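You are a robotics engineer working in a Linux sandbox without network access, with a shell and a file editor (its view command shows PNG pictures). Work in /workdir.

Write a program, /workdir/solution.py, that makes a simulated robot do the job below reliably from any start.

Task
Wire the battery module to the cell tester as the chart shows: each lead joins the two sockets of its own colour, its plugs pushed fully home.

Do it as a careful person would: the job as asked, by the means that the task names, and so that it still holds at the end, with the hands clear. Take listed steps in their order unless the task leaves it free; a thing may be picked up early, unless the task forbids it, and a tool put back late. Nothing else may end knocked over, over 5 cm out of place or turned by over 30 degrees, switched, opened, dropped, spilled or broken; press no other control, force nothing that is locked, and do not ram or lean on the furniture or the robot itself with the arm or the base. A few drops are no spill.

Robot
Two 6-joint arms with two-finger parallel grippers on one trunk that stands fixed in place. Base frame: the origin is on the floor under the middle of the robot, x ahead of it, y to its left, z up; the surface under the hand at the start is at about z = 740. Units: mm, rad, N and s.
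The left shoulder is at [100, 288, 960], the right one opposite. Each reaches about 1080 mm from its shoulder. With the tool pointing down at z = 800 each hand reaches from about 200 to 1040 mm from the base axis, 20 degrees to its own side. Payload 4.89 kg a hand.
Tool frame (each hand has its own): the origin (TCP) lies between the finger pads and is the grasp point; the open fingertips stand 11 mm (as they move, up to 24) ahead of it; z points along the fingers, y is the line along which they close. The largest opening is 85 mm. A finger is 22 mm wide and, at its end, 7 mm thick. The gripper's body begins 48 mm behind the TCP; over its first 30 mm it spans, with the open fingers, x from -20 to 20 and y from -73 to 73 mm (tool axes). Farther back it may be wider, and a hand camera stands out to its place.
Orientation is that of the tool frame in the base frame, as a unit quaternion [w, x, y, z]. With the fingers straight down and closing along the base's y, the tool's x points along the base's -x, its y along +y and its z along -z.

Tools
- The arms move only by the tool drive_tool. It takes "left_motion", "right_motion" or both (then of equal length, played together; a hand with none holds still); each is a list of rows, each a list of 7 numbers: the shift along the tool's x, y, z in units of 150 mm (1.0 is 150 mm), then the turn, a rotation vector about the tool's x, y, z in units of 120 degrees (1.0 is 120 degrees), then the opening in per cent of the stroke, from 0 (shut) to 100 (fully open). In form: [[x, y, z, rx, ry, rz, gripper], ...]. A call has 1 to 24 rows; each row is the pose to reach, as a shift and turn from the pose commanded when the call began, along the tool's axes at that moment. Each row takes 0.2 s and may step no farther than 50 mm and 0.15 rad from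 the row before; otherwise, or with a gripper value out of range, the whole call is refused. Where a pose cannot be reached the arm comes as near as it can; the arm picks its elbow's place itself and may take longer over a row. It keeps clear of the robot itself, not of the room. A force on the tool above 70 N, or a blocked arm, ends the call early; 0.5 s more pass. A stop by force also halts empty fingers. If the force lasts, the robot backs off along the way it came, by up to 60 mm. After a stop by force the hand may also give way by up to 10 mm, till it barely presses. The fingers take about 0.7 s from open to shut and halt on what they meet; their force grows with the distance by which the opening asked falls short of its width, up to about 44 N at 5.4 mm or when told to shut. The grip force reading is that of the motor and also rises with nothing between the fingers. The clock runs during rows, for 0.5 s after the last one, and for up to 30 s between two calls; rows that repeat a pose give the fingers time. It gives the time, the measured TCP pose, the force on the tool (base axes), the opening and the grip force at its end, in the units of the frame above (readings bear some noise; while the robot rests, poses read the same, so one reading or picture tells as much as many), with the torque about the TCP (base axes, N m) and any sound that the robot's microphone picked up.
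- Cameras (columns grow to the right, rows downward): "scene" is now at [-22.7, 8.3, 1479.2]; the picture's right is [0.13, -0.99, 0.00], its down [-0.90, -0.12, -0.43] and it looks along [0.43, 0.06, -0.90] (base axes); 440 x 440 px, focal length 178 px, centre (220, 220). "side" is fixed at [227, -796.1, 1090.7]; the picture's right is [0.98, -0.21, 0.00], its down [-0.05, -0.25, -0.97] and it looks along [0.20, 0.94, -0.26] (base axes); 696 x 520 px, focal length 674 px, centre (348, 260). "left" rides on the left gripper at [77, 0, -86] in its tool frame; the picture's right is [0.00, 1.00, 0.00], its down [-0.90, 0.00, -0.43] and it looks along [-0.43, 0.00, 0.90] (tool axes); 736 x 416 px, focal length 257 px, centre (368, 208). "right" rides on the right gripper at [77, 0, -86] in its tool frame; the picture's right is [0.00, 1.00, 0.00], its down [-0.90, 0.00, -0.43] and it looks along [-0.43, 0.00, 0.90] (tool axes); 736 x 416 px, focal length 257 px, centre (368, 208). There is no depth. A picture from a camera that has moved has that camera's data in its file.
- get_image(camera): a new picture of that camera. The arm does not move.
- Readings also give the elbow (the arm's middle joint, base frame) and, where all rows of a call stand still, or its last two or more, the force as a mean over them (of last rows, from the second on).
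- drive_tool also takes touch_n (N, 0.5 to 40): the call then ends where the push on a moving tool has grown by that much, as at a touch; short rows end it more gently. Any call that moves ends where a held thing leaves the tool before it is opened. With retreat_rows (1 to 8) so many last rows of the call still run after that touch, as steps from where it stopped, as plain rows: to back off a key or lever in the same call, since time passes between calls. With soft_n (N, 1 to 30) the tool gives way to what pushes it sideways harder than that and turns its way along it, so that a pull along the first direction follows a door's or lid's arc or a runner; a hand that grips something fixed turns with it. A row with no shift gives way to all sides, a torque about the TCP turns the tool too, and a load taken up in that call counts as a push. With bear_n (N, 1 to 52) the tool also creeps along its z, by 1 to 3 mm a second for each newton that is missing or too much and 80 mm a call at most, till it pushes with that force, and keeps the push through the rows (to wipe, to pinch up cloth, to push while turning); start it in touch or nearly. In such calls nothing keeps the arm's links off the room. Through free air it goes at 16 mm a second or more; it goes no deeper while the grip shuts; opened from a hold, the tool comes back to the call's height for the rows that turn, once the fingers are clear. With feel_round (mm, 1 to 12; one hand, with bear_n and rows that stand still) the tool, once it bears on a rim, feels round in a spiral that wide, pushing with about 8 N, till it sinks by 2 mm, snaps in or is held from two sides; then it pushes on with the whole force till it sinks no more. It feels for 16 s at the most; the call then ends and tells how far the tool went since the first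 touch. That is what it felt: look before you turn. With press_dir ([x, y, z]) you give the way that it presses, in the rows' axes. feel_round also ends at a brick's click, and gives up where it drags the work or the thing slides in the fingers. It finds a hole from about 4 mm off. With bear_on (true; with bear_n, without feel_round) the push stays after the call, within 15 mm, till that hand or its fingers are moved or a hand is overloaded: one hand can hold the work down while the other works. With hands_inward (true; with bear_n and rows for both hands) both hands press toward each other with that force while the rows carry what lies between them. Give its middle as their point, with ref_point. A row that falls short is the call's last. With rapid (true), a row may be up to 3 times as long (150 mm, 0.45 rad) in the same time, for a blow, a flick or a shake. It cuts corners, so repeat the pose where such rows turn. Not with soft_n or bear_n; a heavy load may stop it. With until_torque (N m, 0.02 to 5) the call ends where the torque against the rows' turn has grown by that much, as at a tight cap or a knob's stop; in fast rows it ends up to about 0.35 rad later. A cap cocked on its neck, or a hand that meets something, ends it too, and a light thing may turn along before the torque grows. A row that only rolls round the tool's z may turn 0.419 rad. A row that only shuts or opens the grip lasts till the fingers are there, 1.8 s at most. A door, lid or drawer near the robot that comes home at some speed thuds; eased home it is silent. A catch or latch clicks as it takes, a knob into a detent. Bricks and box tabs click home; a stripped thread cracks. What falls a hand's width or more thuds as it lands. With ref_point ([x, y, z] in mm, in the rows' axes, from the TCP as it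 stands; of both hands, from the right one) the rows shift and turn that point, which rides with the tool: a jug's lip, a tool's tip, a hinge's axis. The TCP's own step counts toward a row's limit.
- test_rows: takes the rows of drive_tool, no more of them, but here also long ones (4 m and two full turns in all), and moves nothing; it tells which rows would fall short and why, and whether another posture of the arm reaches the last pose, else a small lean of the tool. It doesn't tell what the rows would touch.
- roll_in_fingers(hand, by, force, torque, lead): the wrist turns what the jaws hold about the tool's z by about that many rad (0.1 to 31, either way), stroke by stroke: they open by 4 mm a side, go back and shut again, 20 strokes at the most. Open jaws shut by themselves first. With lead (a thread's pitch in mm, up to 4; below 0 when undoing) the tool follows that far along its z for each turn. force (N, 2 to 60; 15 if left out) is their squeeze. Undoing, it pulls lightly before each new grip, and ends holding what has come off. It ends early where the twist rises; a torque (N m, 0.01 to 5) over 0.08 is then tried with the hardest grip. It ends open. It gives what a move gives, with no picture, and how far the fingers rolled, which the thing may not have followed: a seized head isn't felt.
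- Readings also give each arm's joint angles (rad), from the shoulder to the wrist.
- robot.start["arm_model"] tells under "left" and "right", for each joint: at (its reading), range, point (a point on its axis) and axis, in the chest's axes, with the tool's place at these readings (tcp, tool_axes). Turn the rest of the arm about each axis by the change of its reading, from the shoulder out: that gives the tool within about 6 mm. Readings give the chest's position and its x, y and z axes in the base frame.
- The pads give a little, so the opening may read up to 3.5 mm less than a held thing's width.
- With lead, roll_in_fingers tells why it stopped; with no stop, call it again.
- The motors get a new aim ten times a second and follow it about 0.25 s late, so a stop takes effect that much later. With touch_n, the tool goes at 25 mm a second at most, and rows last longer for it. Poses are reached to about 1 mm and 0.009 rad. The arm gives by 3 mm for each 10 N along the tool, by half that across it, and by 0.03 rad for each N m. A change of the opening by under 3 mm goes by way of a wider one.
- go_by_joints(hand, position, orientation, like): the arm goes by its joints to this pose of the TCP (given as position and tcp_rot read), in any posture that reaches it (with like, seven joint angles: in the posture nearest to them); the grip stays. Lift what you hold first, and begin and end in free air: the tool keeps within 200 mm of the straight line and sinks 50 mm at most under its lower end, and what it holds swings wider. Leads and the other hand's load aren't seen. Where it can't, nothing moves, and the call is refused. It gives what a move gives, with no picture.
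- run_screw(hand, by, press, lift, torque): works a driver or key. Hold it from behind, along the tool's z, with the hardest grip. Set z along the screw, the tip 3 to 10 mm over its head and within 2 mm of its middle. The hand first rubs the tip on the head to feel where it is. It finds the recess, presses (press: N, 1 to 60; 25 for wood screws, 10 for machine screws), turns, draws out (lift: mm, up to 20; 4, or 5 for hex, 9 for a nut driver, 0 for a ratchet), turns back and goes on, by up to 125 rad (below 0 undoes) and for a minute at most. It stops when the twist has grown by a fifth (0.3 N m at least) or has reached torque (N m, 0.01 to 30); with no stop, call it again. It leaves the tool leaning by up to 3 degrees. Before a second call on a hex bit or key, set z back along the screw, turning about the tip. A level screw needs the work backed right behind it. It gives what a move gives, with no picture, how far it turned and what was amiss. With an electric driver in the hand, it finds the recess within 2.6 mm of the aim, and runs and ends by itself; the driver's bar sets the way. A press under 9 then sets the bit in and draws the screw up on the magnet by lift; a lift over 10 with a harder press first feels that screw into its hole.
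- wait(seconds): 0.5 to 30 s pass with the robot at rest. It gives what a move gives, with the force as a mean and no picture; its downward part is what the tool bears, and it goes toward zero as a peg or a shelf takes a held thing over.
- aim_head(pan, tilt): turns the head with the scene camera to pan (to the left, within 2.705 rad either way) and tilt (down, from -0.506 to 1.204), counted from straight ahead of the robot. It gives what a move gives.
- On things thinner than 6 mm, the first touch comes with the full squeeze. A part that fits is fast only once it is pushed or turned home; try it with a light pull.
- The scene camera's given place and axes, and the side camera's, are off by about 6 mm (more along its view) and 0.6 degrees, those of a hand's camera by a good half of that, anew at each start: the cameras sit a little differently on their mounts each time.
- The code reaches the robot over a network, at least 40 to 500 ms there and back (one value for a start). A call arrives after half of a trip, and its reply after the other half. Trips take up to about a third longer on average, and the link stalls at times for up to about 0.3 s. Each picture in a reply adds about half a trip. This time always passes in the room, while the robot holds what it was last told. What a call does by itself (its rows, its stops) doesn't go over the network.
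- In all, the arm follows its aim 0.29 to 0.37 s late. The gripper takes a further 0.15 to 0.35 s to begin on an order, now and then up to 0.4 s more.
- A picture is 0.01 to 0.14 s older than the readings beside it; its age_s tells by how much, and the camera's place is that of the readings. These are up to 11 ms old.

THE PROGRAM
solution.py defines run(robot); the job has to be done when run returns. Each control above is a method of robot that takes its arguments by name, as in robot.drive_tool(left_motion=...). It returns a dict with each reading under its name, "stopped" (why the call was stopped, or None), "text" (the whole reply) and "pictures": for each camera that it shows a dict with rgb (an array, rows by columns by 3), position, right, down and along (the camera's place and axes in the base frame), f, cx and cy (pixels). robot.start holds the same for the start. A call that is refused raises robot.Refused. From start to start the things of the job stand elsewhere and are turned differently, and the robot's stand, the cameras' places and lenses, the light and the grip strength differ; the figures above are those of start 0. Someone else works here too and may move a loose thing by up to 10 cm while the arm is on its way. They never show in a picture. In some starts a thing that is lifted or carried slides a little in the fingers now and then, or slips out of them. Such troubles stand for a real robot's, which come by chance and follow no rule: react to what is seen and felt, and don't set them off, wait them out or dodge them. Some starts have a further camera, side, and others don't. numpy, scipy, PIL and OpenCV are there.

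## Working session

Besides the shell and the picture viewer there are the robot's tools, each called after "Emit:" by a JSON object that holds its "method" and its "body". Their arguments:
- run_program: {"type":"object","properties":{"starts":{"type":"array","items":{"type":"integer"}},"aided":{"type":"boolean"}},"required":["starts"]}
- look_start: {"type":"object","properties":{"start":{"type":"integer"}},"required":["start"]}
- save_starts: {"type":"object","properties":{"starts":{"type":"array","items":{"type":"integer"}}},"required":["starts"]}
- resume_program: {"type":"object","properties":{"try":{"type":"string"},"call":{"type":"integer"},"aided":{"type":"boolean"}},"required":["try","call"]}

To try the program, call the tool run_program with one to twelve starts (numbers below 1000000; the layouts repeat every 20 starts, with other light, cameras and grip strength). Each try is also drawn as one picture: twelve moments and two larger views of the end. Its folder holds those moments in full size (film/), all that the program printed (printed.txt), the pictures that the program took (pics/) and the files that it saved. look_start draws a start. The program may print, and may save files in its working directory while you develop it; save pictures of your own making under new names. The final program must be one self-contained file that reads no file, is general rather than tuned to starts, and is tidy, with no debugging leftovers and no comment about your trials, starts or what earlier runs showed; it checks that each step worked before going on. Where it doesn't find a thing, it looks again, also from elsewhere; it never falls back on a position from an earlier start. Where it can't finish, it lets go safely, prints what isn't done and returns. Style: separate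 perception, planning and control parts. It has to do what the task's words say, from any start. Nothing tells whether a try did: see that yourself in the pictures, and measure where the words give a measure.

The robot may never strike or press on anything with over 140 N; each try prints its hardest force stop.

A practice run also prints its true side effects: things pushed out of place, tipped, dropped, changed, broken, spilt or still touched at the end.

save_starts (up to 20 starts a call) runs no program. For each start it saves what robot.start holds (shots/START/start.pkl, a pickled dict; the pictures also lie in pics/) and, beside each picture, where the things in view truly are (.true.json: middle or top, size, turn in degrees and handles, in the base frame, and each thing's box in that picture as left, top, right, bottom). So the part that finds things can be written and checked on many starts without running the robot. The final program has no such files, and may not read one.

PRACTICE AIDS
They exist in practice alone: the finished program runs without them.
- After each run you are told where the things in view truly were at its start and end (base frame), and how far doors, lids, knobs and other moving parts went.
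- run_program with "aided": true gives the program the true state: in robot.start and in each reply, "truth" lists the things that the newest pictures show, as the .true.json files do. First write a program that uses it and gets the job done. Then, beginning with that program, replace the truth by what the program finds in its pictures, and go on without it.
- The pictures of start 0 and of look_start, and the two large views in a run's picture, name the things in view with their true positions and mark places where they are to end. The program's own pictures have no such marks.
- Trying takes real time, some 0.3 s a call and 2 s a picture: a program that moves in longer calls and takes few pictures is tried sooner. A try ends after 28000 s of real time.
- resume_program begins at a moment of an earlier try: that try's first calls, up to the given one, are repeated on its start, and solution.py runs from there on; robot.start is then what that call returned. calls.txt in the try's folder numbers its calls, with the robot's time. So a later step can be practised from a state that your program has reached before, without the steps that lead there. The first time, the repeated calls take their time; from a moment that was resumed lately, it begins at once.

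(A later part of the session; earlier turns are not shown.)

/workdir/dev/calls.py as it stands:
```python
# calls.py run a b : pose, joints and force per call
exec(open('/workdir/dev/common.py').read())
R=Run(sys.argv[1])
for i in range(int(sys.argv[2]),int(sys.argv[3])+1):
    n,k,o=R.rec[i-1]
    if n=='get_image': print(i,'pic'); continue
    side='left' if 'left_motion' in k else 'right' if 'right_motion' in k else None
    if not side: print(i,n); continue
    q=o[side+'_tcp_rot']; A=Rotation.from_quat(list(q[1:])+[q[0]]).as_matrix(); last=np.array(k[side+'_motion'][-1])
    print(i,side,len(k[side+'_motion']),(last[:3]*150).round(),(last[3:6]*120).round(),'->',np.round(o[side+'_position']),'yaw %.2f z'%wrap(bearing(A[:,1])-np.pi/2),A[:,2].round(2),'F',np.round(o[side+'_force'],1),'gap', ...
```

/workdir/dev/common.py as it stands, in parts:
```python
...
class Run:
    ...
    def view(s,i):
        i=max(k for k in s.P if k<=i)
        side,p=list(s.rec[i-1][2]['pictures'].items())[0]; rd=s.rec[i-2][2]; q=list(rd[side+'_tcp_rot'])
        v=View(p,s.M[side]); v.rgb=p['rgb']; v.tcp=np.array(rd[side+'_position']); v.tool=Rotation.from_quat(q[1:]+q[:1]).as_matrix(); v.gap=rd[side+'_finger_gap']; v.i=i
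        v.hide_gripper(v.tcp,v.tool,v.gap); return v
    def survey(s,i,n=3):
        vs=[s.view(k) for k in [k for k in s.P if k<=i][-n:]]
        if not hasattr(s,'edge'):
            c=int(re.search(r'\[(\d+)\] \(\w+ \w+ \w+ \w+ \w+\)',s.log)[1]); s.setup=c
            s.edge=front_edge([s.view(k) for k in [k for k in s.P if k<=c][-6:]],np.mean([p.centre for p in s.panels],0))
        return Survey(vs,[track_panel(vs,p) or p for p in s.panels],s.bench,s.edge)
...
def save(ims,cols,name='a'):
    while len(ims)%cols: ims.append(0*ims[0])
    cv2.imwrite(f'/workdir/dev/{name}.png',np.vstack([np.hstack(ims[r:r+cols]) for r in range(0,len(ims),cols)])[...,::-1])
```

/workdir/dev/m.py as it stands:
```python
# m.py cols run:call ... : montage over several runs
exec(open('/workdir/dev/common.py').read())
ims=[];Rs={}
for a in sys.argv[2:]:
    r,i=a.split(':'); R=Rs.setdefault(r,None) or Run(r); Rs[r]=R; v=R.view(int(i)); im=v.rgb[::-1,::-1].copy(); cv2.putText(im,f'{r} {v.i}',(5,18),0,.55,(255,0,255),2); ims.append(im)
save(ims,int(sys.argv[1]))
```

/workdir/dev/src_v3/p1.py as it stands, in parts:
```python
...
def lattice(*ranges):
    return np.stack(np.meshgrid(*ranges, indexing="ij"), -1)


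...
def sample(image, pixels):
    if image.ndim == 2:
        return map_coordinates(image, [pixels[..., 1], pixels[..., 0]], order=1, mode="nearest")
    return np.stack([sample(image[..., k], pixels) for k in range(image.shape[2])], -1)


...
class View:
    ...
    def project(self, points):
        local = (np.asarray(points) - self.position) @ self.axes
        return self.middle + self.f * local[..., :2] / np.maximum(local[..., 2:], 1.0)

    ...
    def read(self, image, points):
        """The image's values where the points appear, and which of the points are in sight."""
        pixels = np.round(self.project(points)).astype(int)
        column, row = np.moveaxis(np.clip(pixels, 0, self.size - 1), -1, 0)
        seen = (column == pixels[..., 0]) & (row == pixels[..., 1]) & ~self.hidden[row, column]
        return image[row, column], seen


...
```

View /workdir/dev/a.png

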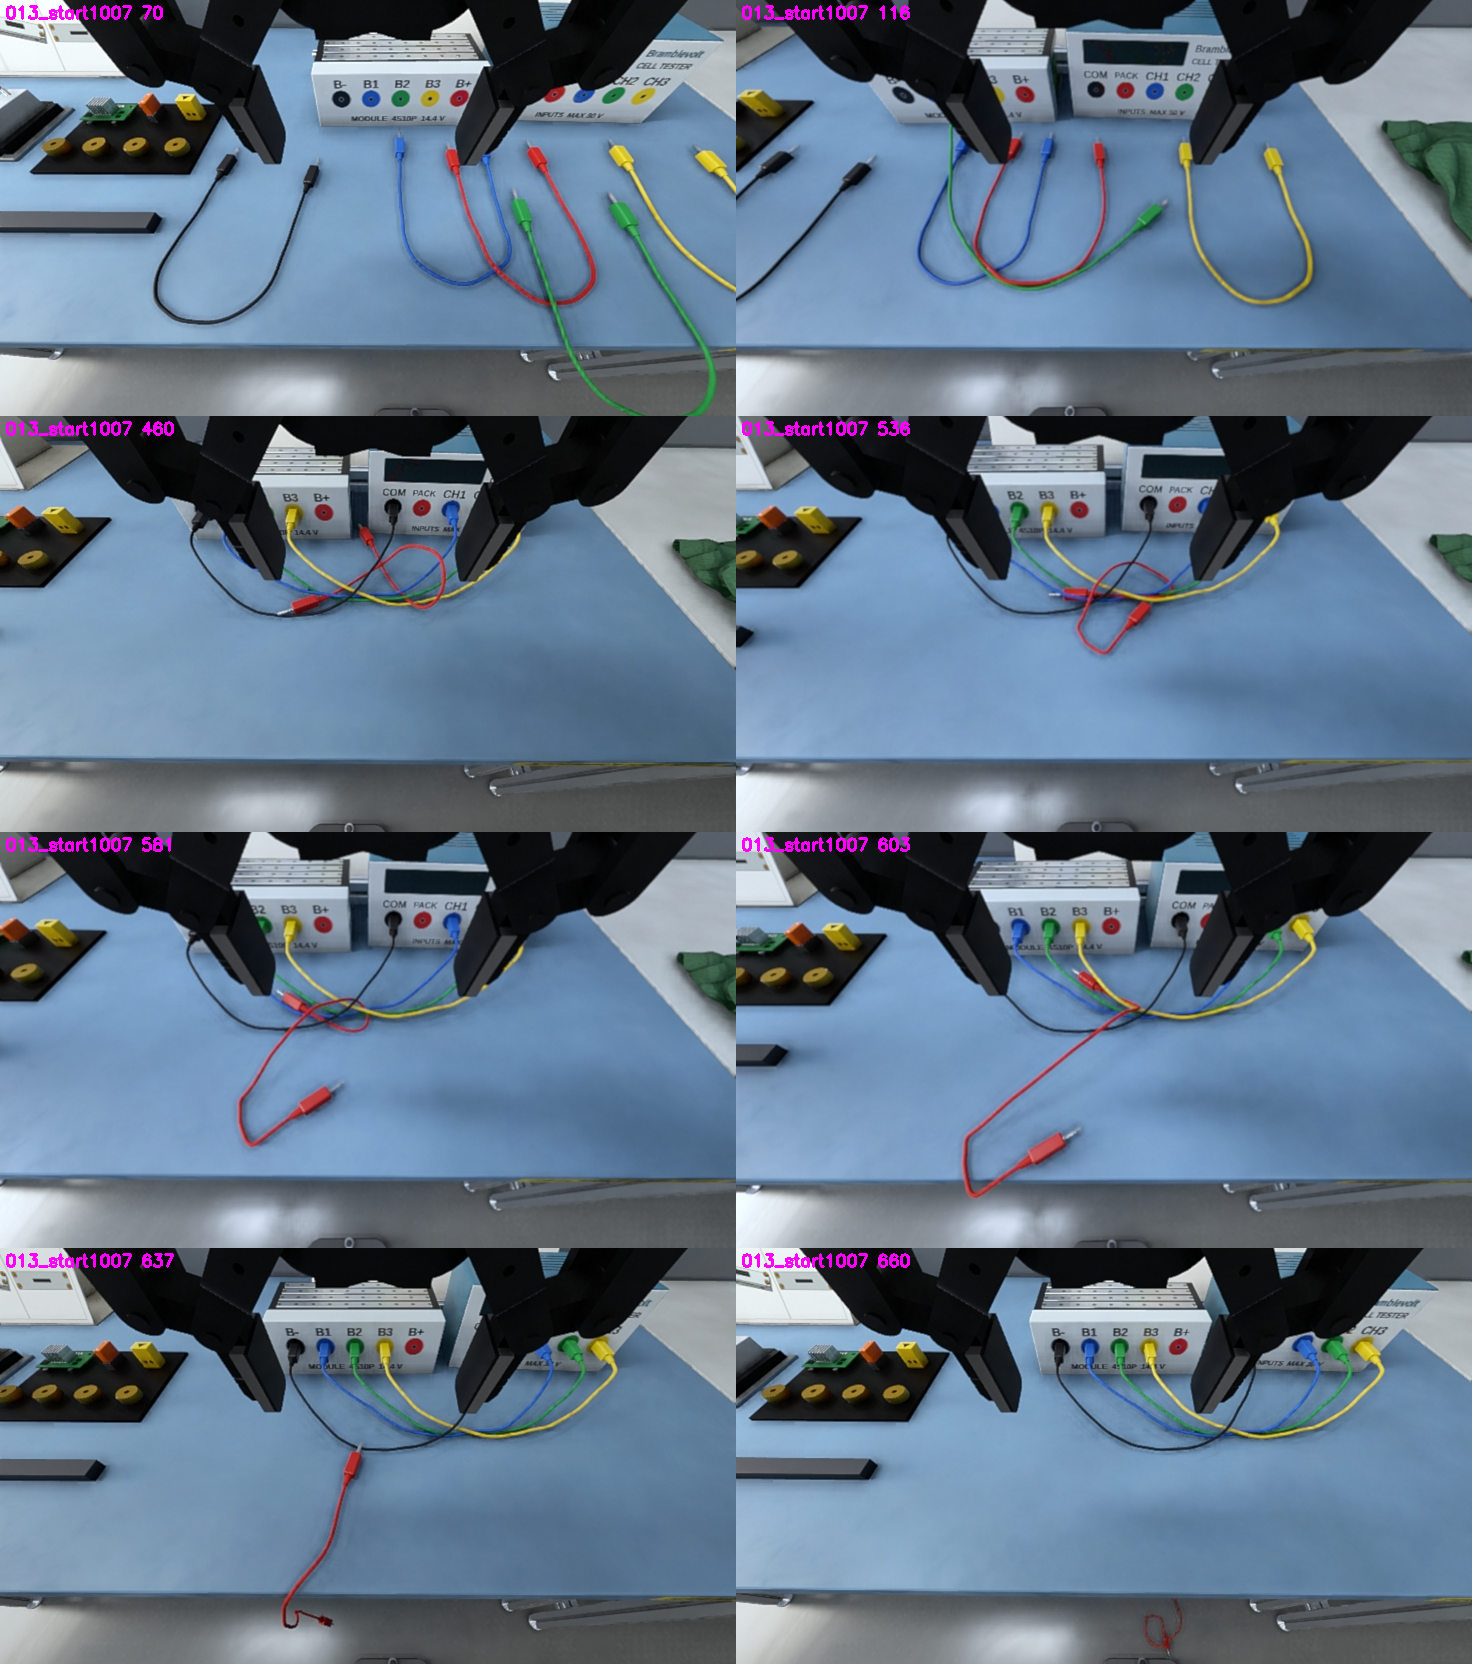

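```bash
cd /workdir; python3 dev/m.py 2 013_start1013:79 013_start1013:463 013_start1013:486 013_start1013:508 013_start1013:529 013_start1013:533 013_start1013:852 013_start1013:894; python3 dev/calls.py 013_start1013 533 542;  python3 dev/calls.py 013_start1013 858 866
```

```text
533 pic
534 left 6 [-0. -0. 68.] [-0.  0.  0.] -> [472. 157. 771.] yaw -0.30 z [-0. -0. -1.] F [ 0.3  0.2 -0.6] gap 14.8 J [ 0.29  0.41  0.    2.2   2.6   1.57 -0.01] 
535 left 5 [-0.  0.  8.] [-0.  0.  0.] -> [472. 158. 764.] yaw -0.30 z [ 0.    0.01 -1.  ] F [ 0.1 -0.2  1.2] gap 14.8 J [ 0.29  0.43  0.    2.2   2.62  1.58 -0.  ] stopped in row 5 (left hand): 
536 left 1 [ 0.  0. -0.] [0. 0. 0.] -> [472. 157. 765.] yaw -0.30 z [ 0.    0.01 -1.  ] F [0.3 0.  0.5] gap 14.8 J [ 0.29  0.42  0.    2.2   2.62  1.58 -0.  ] 
537 left 2 [0. 0. 0.] [0. 0. 0.] -> [472. 157. 765.] yaw -0.30 z [ 0.    0.01 -1.  ] F [ 0.6 -0.4 -0.6] gap 2.5 J [ 0.29  0.42  0.    2.2   2.62  1.58 -0.  ] 
538 left 3 [  0.   0. -14.] [0. 0. 0.] -> [472. 158. 779.] yaw -0.30 z [-0.    0.01 -1.  ] F [0.4 0.4 0. ] gap 2.5 J [ 0.29  0.39  0.    2.19  2.58  1.58 -0.  ] 
539 left 15 [66. 35.  0.] [ 0. -0.  0.] -> [455. 175. 779.] yaw -0.30 z [ 0.    0.01 -1.  ] F [ 2.3 -1.7  0.2] gap 2.5 J [ 0.26  0.35  0.    2.26  2.61  1.58 -0.03] stopped in row 7 (left hand): 
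540 left 2 [0. 0. 0.] [0. 0. 0.] -> [454. 175. 779.] yaw -0.30 z [ 0.    0.01 -1.  ] F [-0.1 -0.6 -0.2] gap 20.3 J [ 0.26  0.35  0.    2.26  2.61  1.58 -0.03] 
541 left 9 [  0.   0. -71.] [0. 0. 0.] -> [454. 176. 850.] yaw -0.30 z [ 0.    0.01 -1.  ] F [-0.3 -0.1 -0.4] gap 20.3 J [ 0.26  0.18  0.    2.21  2.39  1.58 -0.03] 
542 left 2 [  0.   0. -55.] [0. 0. 0.] -> [454. 176. 905.] yaw -0.30 z [-0.  0. -1.] F [ 0.5  0.6 -0.8] gap 20.3 J [ 0.26  0.07  0.    2.14  2.22  1.57 -0.04] 
858 left 5 [0. 0. 8.] [ 0. -0.  0.] -> [443. 187. 764.] yaw -0.43 z [-0.  0. -1.] F [0.9 0.5 0.4] gap 14.9 J [ 0.24  0.37  0.    2.31  2.68  1.57 -0.19] stopped in row 5 (left hand): 
859 left 1 [ 0.  0. -0.] [0. 0. 0.] -> [443. 187. 764.] yaw -0.43 z [-0.  0. -1.] F [0.6 0.5 0.3] gap 14.9 J [ 0.24  0.37  0.    2.31  2.68  1.57 -0.19] 
860 left 2 [0. 0. 0.] [0. 0. 0.] -> [443. 187. 764.] yaw -0.43 z [-0.  0. -1.] F [ 0.  -0.1  0.4] gap 2.5 J [ 0.24  0.37  0.    2.31  2.68  1.57 -0.19] 
861 left 3 [  0.   0. -14.] [0. 0. 0.] -> [443. 187. 778.] yaw -0.43 z [ 0.  0. -1.] F [-0.2  0.6 -0.3] gap 2.5 J [ 0.24  0.33  0.    2.3   2.63  1.57 -0.19] 
862 left 21 [98. 36.  0.] [ 0. -0.  0.] -> [425. 206. 779.] yaw -0.43 z [-0.  0. -1.] F [-0.4  0.1  0.3] gap 2.5 J [ 0.21  0.28  0.    2.37  2.66  1.57 -0.22] stopped in row 8 (left hand): 
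863 left 2 [0. 0. 0.] [0. 0. 0.] -> [425. 206. 779.] yaw -0.43 z [-0.  0. -1.] F [ 0.8 -1.1 -0.8] gap 19.8 J [ 0.21  0.28  0.    2.37  2.66  1.57 -0.22] 
864 left 9 [  0.   0. -71.] [0. 0. 0.] -> [425. 206. 850.] yaw -0.43 z [ 0.  0. -1.] F [-0.1 -0.3  0.5] gap 19.8 J [ 0.21  0.09  0.    2.32  2.41  1.57 -0.22] 
865 left 2 [  0.   0. -55.] [0. 0. 0.] -> [425. 206. 905.] yaw -0.43 z [ 0.  0. -1.] F [ 0.2 -0.1  0.1] gap 19.8 J [ 0.21 -0.02  0.    2.25  2.22  1.57 -0.22] 
866 left 5 [-157.   92.   -0.] [  0.  -0. -25.] -> [606. 222. 906.] yaw -0.01 z [-0.   -0.01 -1.  ] F [0.1 0.5 0.2] gap 85.4 J [0.11 0.33 0.   1.82 2.15 1.57 0.1 ] 
```

View /workdir/dev/a.png

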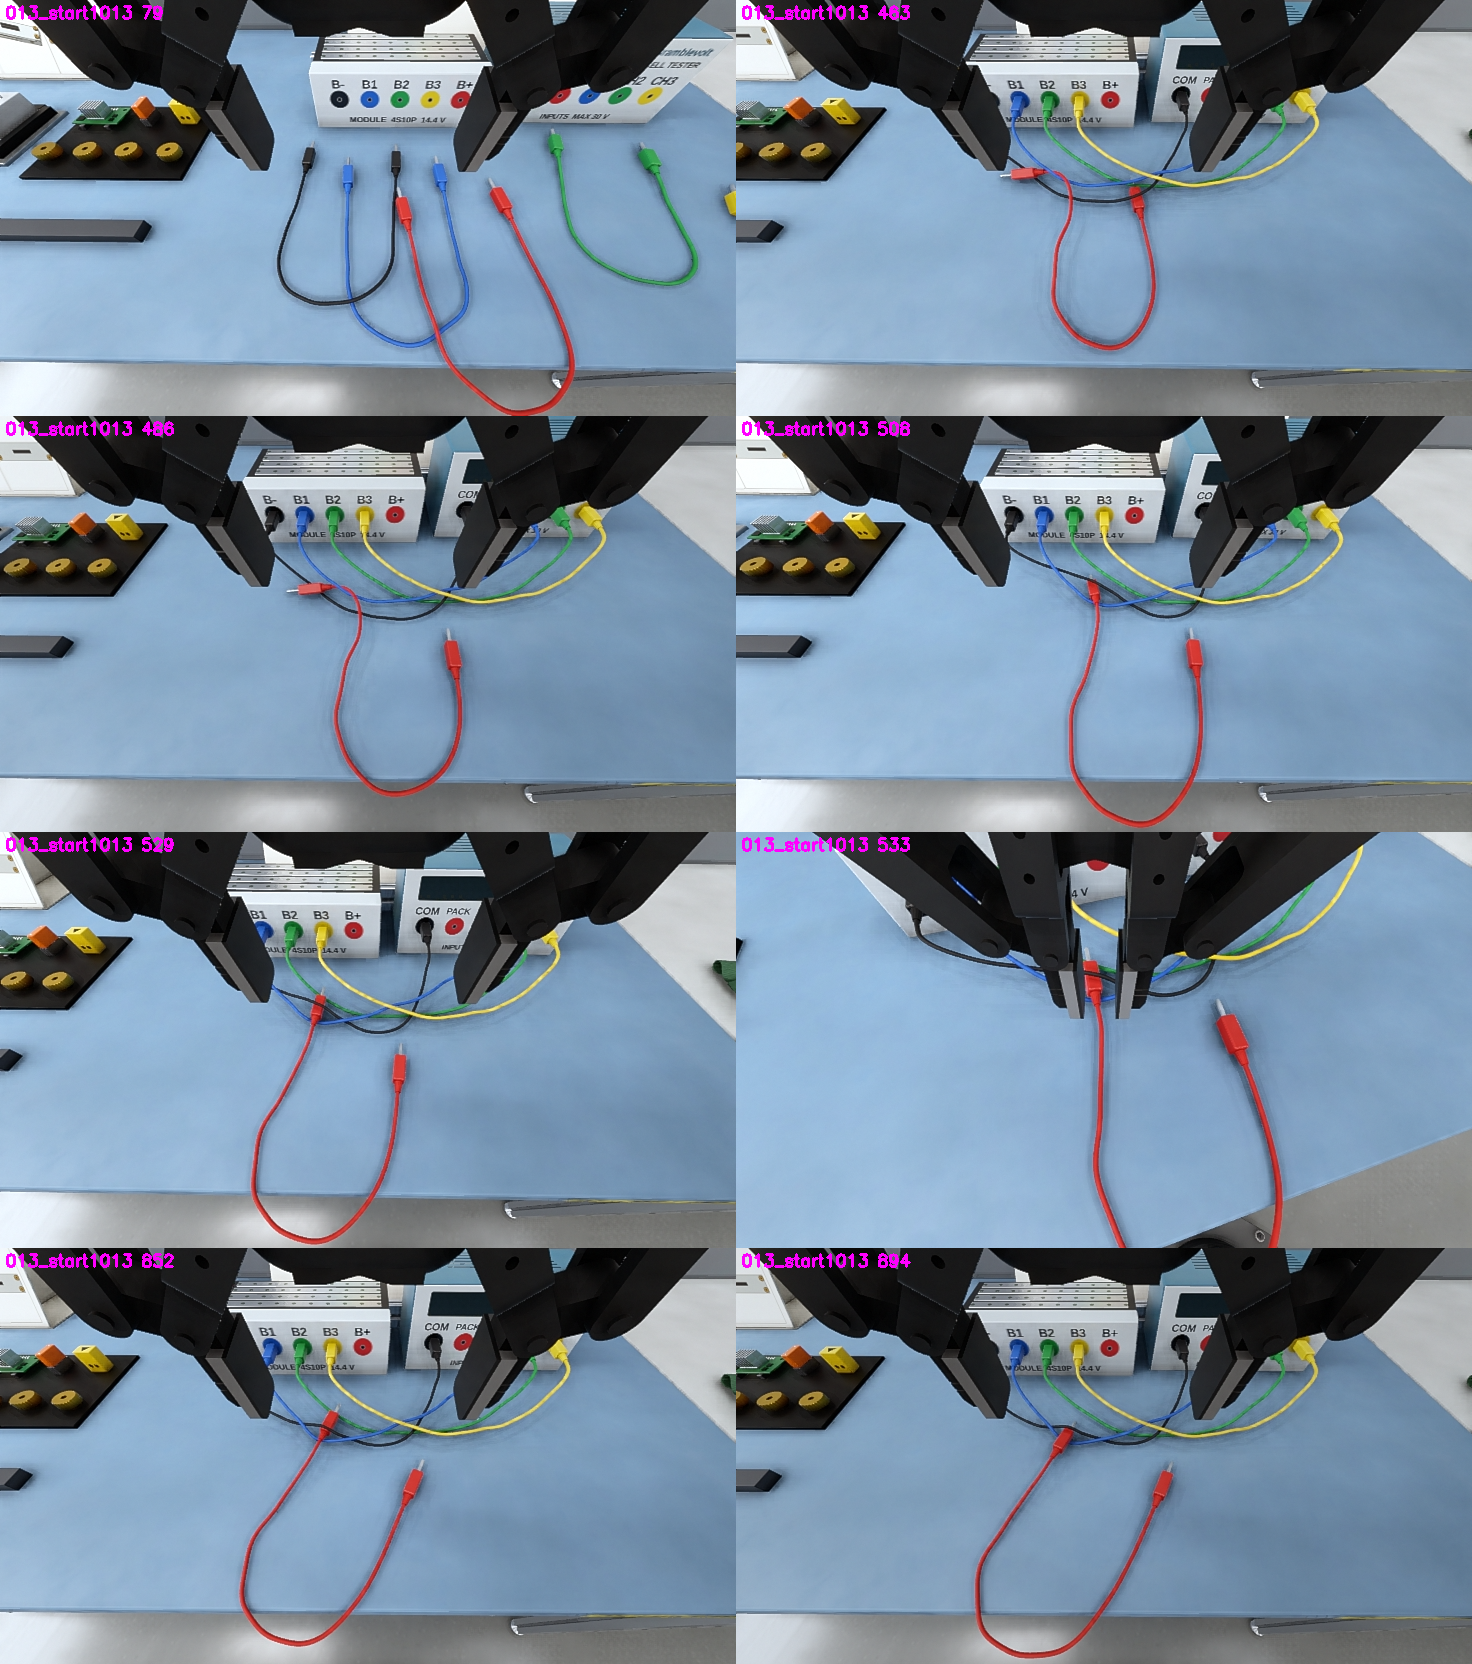

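```bash
cd /workdir; python3 dev/calls.py 013_start1015 826 866 | cut -c1-150; ls runs/013_start1015/film; cat dev/t18.py
```

```text
826 pic
827 left 2 [ -3.   0. -11.] [0. 0. 0.] -> [403. -63. 850.] yaw 2.11 z [-0.15  0.26 -0.95] F [-0.2 -0.1 -0.3] gap 19.5 J [0.76 0.56 0.   1.58 1.85 1.65
828 left 3 [-30.   0. -95.] [0. 0. 0.] -> [404. -63. 951.] yaw 2.11 z [-0.15  0.25 -0.96] F [-0.4 -0.9  0.1] gap 19.5 J [0.76 0.45 0.   1.46 1.62 1.65
829 left 16 [-533. -288.   71.] [ 18.  10. 120.] -> [ 378.  542. 1038.] yaw 0.00 z [ 0. -0. -1.] F [0.5 0.6 0.7] gap 85.5 J [-0.77 -0.42  0.    2.16  
830 right 11 [ -4. 450. 136.] [ 0. -0. 21.] -> [383. -88. 903.] yaw -0.36 z [-0.  0. -1.] F [ 0.7 -0.1  0.1] gap 15.0 J [0.5  0.08 0.   2.15 2.22 1.57
831 right 4 [-1. -0. 65.] [-0. -0. -0.] -> [382. -90. 840.] yaw -0.36 z [ 0.  0. -1.] F [-0.5  0.9 -0.1] gap 15.0 J [0.5  0.2  0.   2.23 2.43 1.57 0.8
832 wait
833 pic
834 right 2 [-1.  0. 17.] [ 0.  0. -0.] -> [385. -90. 823.] yaw -0.36 z [ 0.  0. -1.] F [ 0.  -1.1  0.4] gap 15.0 J [0.5  0.24 0.   2.24 2.48 1.57 0.8
835 right 4 [ 0. -0.  8.] [ 0.  0. -0.] -> [384. -90. 816.] yaw -0.36 z [ 0.  0. -1.] F [ 0.5 -0.2  0.5] gap 15.0 J [0.5  0.26 0.   2.24 2.5  1.57 0.8
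836 right 2 [0. 0. 0.] [0. 0. 0.] -> [384. -90. 816.] yaw -0.36 z [ 0.  0. -1.] F [-1.  -0.4  0.4] gap 1.9 J [0.5  0.26 0.   2.24 2.5  1.57 0.86] 
837 right 3 [ -0.   0. -12.] [0. 0. 0.] -> [384. -90. 827.] yaw -0.36 z [ 0.  0. -1.] F [-0.5 -0.7  0.2] gap 1.9 J [0.5  0.23 0.   2.24 2.47 1.57 0.86
838 right 18 [89. 15. -0.] [ 0.  0. -0.] -> [348. -69. 827.] yaw -0.36 z [ 0.  0. -1.] F [ 2.1 -0.6 -0.7] gap 1.9 J [0.58 0.21 0.   2.26 2.47 1.57 0.9
839 right 2 [0. 0. 0.] [0. 0. 0.] -> [349. -69. 827.] yaw -0.36 z [ 0.  0. -1.] F [ 0.9 -0.1  0.1] gap 19.6 J [0.58 0.21 0.   2.26 2.48 1.57 0.94] 
840 right 3 [ -0.   0. -23.] [0. 0. 0.] -> [350. -69. 848.] yaw -0.35 z [ 0.01  0.01 -1.  ] F [ 4.8 -0.3 -2. ] gap 19.6 J [0.58 0.16 0.   2.24 2.41 1.
841 right 4 [ 2. -0. 21.] [0. 0. 0.] -> [346. -68. 826.] yaw -0.36 z [-0. -0. -1.] F [ 0.5  0.1 -0.9] gap 19.6 J [0.59 0.22 0.   2.26 2.47 1.57 0.95] 
842 right 5 [12. 11. -1.] [0. 0. 0.] -> [346. -66. 827.] yaw -0.36 z [-0. -0. -1.] F [ 3.5 -0.4 -2.2] gap 30.0 J [0.59 0.22 0.   2.25 2.47 1.57 0.95] 
843 right 3 [  0.  -0. -23.] [0. 0. 0.] -> [347. -68. 836.] yaw -0.36 z [-0. -0. -1.] F [ 5.1 -0.4 -0.8] gap 30.0 J [0.59 0.19 0.   2.25 2.44 1.57 0.9
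844 right 2 [ 2.  1. 10.] [0. 0. 0.] -> [345. -65. 826.] yaw -0.36 z [-0. -0. -1.] F [ 4.4  0.2 -1. ] gap 30.0 J [0.6  0.22 0.   2.25 2.47 1.57 0.95] 
845 right 8 [ -3. -31.  -0.] [0. 0. 0.] -> [342. -79. 826.] yaw -0.35 z [-0. -0. -1.] F [ 6.   0.  -1.1] gap 30.0 J [0.57 0.19 0.   2.29 2.48 1.57 0.9
846 right 3 [ -0.  -0. -24.] [0. 0. 0.] -> [343. -79. 835.] yaw -0.35 z [ 0.  0. -1.] F [ 8.1  0.4 -2.8] gap 29.2 J [0.57 0.17 0.   2.28 2.46 1.57 0.9
847 right 2 [ 1. -0.  9.] [0. 0. 0.] -> [342. -78. 826.] yaw -0.35 z [ 0. -0. -1.] F [ 7.5  0.4 -2.7] gap 29.2 J [0.58 0.19 0.   2.29 2.48 1.57 0.93] 
848 right 12 [22. 39. -0.] [0. 0. 0.] -> [343. -67. 827.] yaw -0.35 z [ 0.01  0.   -1.  ] F [ 5.5 -0.4 -1.5] gap 30.0 J [0.6  0.21 0.   2.26 2.48 1.57
849 right 3 [ -0.   0. -23.] [0. 0. 0.] -> [344. -68. 836.] yaw -0.34 z [ 0.01  0.   -1.  ] F [ 7.8 -1.3 -2.5] gap 30.0 J [0.59 0.18 0.   2.26 2.45 1.
850 right 2 [2. 1. 9.] [0. 0. 0.] -> [342. -66. 828.] yaw -0.35 z [ 0.    0.01 -1.  ] F [ 7.2 -0.6 -2.7] gap 30.0 J [0.6  0.21 0.   2.26 2.48 1.57 0.9
851 right 16 [27. 53.  0.] [0. 0. 0.] -> [342. -60. 827.] yaw -0.34 z [ 0.    0.01 -1.  ] F [ 8.2 -0.8 -2. ] gap 30.0 J [0.61 0.22 0.   2.25 2.48 1.57
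852 right 3 [ -0.   0. -23.] [0. 0. 0.] -> [344. -61. 834.] yaw -0.34 z [ 0.01  0.   -1.  ] F [ 6.4 -1.  -2.3] gap 30.0 J [0.61 0.2  0.   2.25 2.46 1.
853 right 2 [ -0.   0. -16.] [0. 0. 0.] -> [345. -61. 840.] yaw -0.33 z [ 0.01  0.   -1.  ] F [ 7.5 -1.1 -3.4] gap 30.0 J [0.61 0.19 0.   2.24 2.44 1.
854 right 1 [ 1. -0.  6.] [0. 0. 0.] -> [343. -61. 835.] yaw -0.34 z [ 0.01  0.01 -1.  ] F [ 9.3 -2.2 -3.6] gap 30.0 J [0.61 0.2  0.   2.25 2.46 1.57 
855 right 5 [12. 12.  0.] [0. 0. 0.] -> [344. -56. 834.] yaw -0.33 z [ 0.02 -0.   -1.  ] F [ 7.  -1.  -2.4] gap 30.0 J [0.62 0.21 0.   2.24 2.46 1.58 
856 right 2 [ -0.   0. -16.] [0. 0. 0.] -> [345. -57. 842.] yaw -0.33 z [ 0.02  0.   -1.  ] F [ 7.9 -2.1 -3. ] gap 30.0 J [0.62 0.19 0.   2.23 2.44 1.
857 right 2 [ 1. -0.  7.] [0. 0. 0.] -> [344. -56. 835.] yaw -0.34 z [ 0.01  0.   -1.  ] F [ 7.6 -2.3 -3.3] gap 30.0 J [0.62 0.2  0.   2.24 2.46 1.58 
858 right 8 [ -2. -31.  -0.] [0. 0. 0.] -> [341. -71. 835.] yaw -0.33 z [ 0.02  0.   -1.  ] F [ 8.9 -1.  -2.7] gap 29.6 J [0.6  0.18 0.   2.27 2.47 1.
859 right 2 [ -0.   0. -15.] [0. 0. 0.] -> [343. -71. 840.] yaw -0.32 z [ 0.02  0.   -1.  ] F [ 7.2 -0.3 -2.8] gap 29.9 J [0.6  0.17 0.   2.27 2.46 1.
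860 right 1 [ 2. -1.  4.] [0. 0. 0.] -> [341. -71. 835.] yaw -0.32 z [ 0.02  0.   -1.  ] F [ 8.3 -1.  -2.3] gap 29.9 J [0.6  0.18 0.   2.28 2.48 1.58 
861 right 12 [22. 40. -0.] [0. 0. 0.] -> [342. -62. 835.] yaw -0.31 z [ 0.03  0.   -1.  ] F [ 6.9  0.1 -2.4] gap 29.9 J [0.61 0.19 0.   2.26 2.48 1.58
862 right 2 [ -0.   0. -15.] [0. 0. 0.] -> [344. -63. 844.] yaw -0.31 z [ 0.03  0.   -1.  ] F [ 8.8 -1.7 -3.3] gap 29.9 J [0.61 0.17 0.   2.25 2.45 1.
863 right 2 [2. 1. 9.] [0. 0. 0.] -> [341. -61. 834.] yaw -0.31 z [ 0.03  0.   -1.  ] F [ 8.6 -1.2 -2.6] gap 29.9 J [0.62 0.19 0.   2.26 2.48 1.58 0.9
864 right 16 [26. 55. -0.] [0. 0. 0.] -> [342. -53. 834.] yaw -0.31 z [ 0.03  0.01 -1.  ] F [ 8.3 -3.  -3.3] gap 29.9 J [0.63 0.21 0.   2.24 2.48 1.58
865 right 2 [ -0.   0. -16.] [0. 0. 0.] -> [344. -54. 840.] yaw -0.30 z [ 0.03  0.01 -1.  ] F [ 6.6 -1.8 -1.8] gap 29.9 J [0.62 0.2  0.   2.24 2.46 1.
00_0s.png
01_40s.png
02_89s.png
03_149s.png
04_236s.png
05_342s.png
06_534s.png
07_736s.png
08_907s.png
09_1062s.png
10_1308s.png
11_1492s.png
exec(open('/workdir/dev/common.py').read())
ds=sorted(glob.glob('/workdir/runs/00[789]*'),key=lambda d:int(d.split('start')[-1])%20)[int(sys.argv[1])::2]
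for d in ds:
    R=Run(d); R.survey(200); c=[k for k in R.P if k<=R.setup]; Ss=[R.survey(c[-1]),R.survey(c[-4])]; out=[]
    Ss.sort(key=lambda S:-S.views[2].position[1]); m=np.mean([p.centre for p in R.panels],0)
    for u,l in itertools.combinations(COLOURS,2):
        for k,S in enumerate(Ss):
            a,b=S.strands(u),S.strands(l)
            if not len(a) or not len(b): continue
            ag,bg=cKDTree(b[:,:2]).query(a[:,:2])[0],cKDTree(a[:,:2]).query(b[:,:2])[0]
            A,B=a[ag<14],b[bg<14]
            if ag.min()<5 and min(len(A),len(B))>10 and (A[:,1].mean()>m[1])==(k==0):
                out.append(f"{u}/{l} gap {ag.min():.1f} n{len(A)} med {np.median(A[:,2])-np.median(B[:,2]):.1f} p80 {np.percentile(A[:,2],80)-np.percentile(B[:,2],80):.1f}")
    print(int(d.split('start')[-1])%20,d[-11:],' | '.join(out),flush=True)Traceback (most recent call last):
  File "/workdir/dev/calls.py", line 5, in <module>
    n,k,o=R.rec[i-1]
          ~~~~~^^^^^
IndexError: list index out of range
```

View /workdir/runs/013_start1015/film.png

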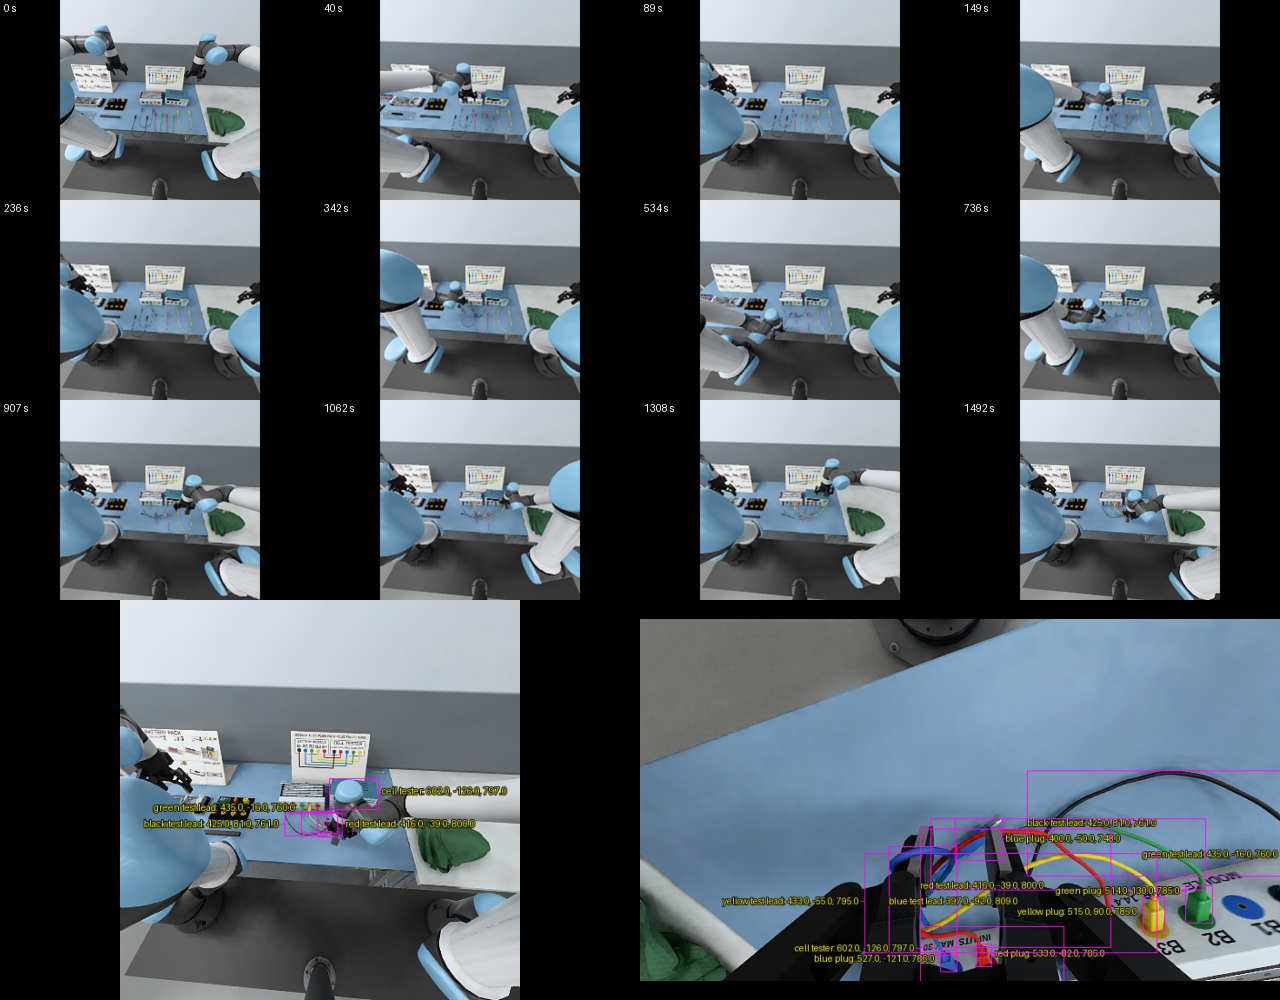

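```bash
cd /workdir; ls runs | tr '\n' ' '; cat > dev/t20.py <<'E'
exec(open('/workdir/dev/common.py').read())
seen={}
for d in sorted(glob.glob('/workdir/runs/00[789]*')+glob.glob('/workdir/runs/01[23]*')):
    seen.setdefault(int(d.split('start')[-1])%20,[]).append(d)
ims=[]
for k in sorted(seen):
    R=Run(seen[k][-1]); R.survey(200); c=[k for k in R.P if k<=R.setup]
    m=np.mean([p.centre for p in R.panels],0)
    g=lattice(m[0]+np.arange(0,-370,-1.25),m[1]+np.arange(450,-450,-1.25),[R.bench+3])[:,:,0]
    out=np.zeros(g.shape[:2]+(3,),np.uint8)
    for i,side in ((c[-1],1),(c[-4],-1)):
        v=R.view(i); im=sample(v.rgb.astype(np.float32),v.project(g)).astype(np.uint8)
        sel=(g[...,1]-m[1])*np.sign(v.position[1]-m[1])>=0
        out[sel]=im[sel]
    cv2.putText(out,f'{k} {seen[k][-1][-13:]}',(5,18),0,.55,(255,0,255),2); ims.append(out)
save(ims[:10],2,'a'); save(ims[10:],2,'b')
E
python3 dev/t20.py
```

```text
002_start0 003_start0 003_start11 003_start14 003_start16 003_start28 003_start3 004_start0 005_start0 005_start3 006_start0 006_start3 007_start1 007_start2 007_start4 007_start5 007_start6 007_start7 008_start10 008_start12 008_start13 008_start15 008_start17 008_start18 008_start19 008_start31 008_start34 008_start36 008_start8 008_start9 009_start29 009_start32 009_start33 009_start35 009_start37 009_start39 009_start51 009_start56 010_start35 011_start20 011_start21 011_start23 011_start26 011_start30 011_start55 012_start22 012_start24 012_start25 012_start27 012_start38 012_start40 012_start48 012_start53 012_start54 012_start59 012_start75 012_start76 013_start1001 013_start1003 013_start1006 013_start1007 013_start1009 013_start1010 013_start1011 013_start1012 013_start1013 013_start1015 013_start1017 013_start1019 
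```

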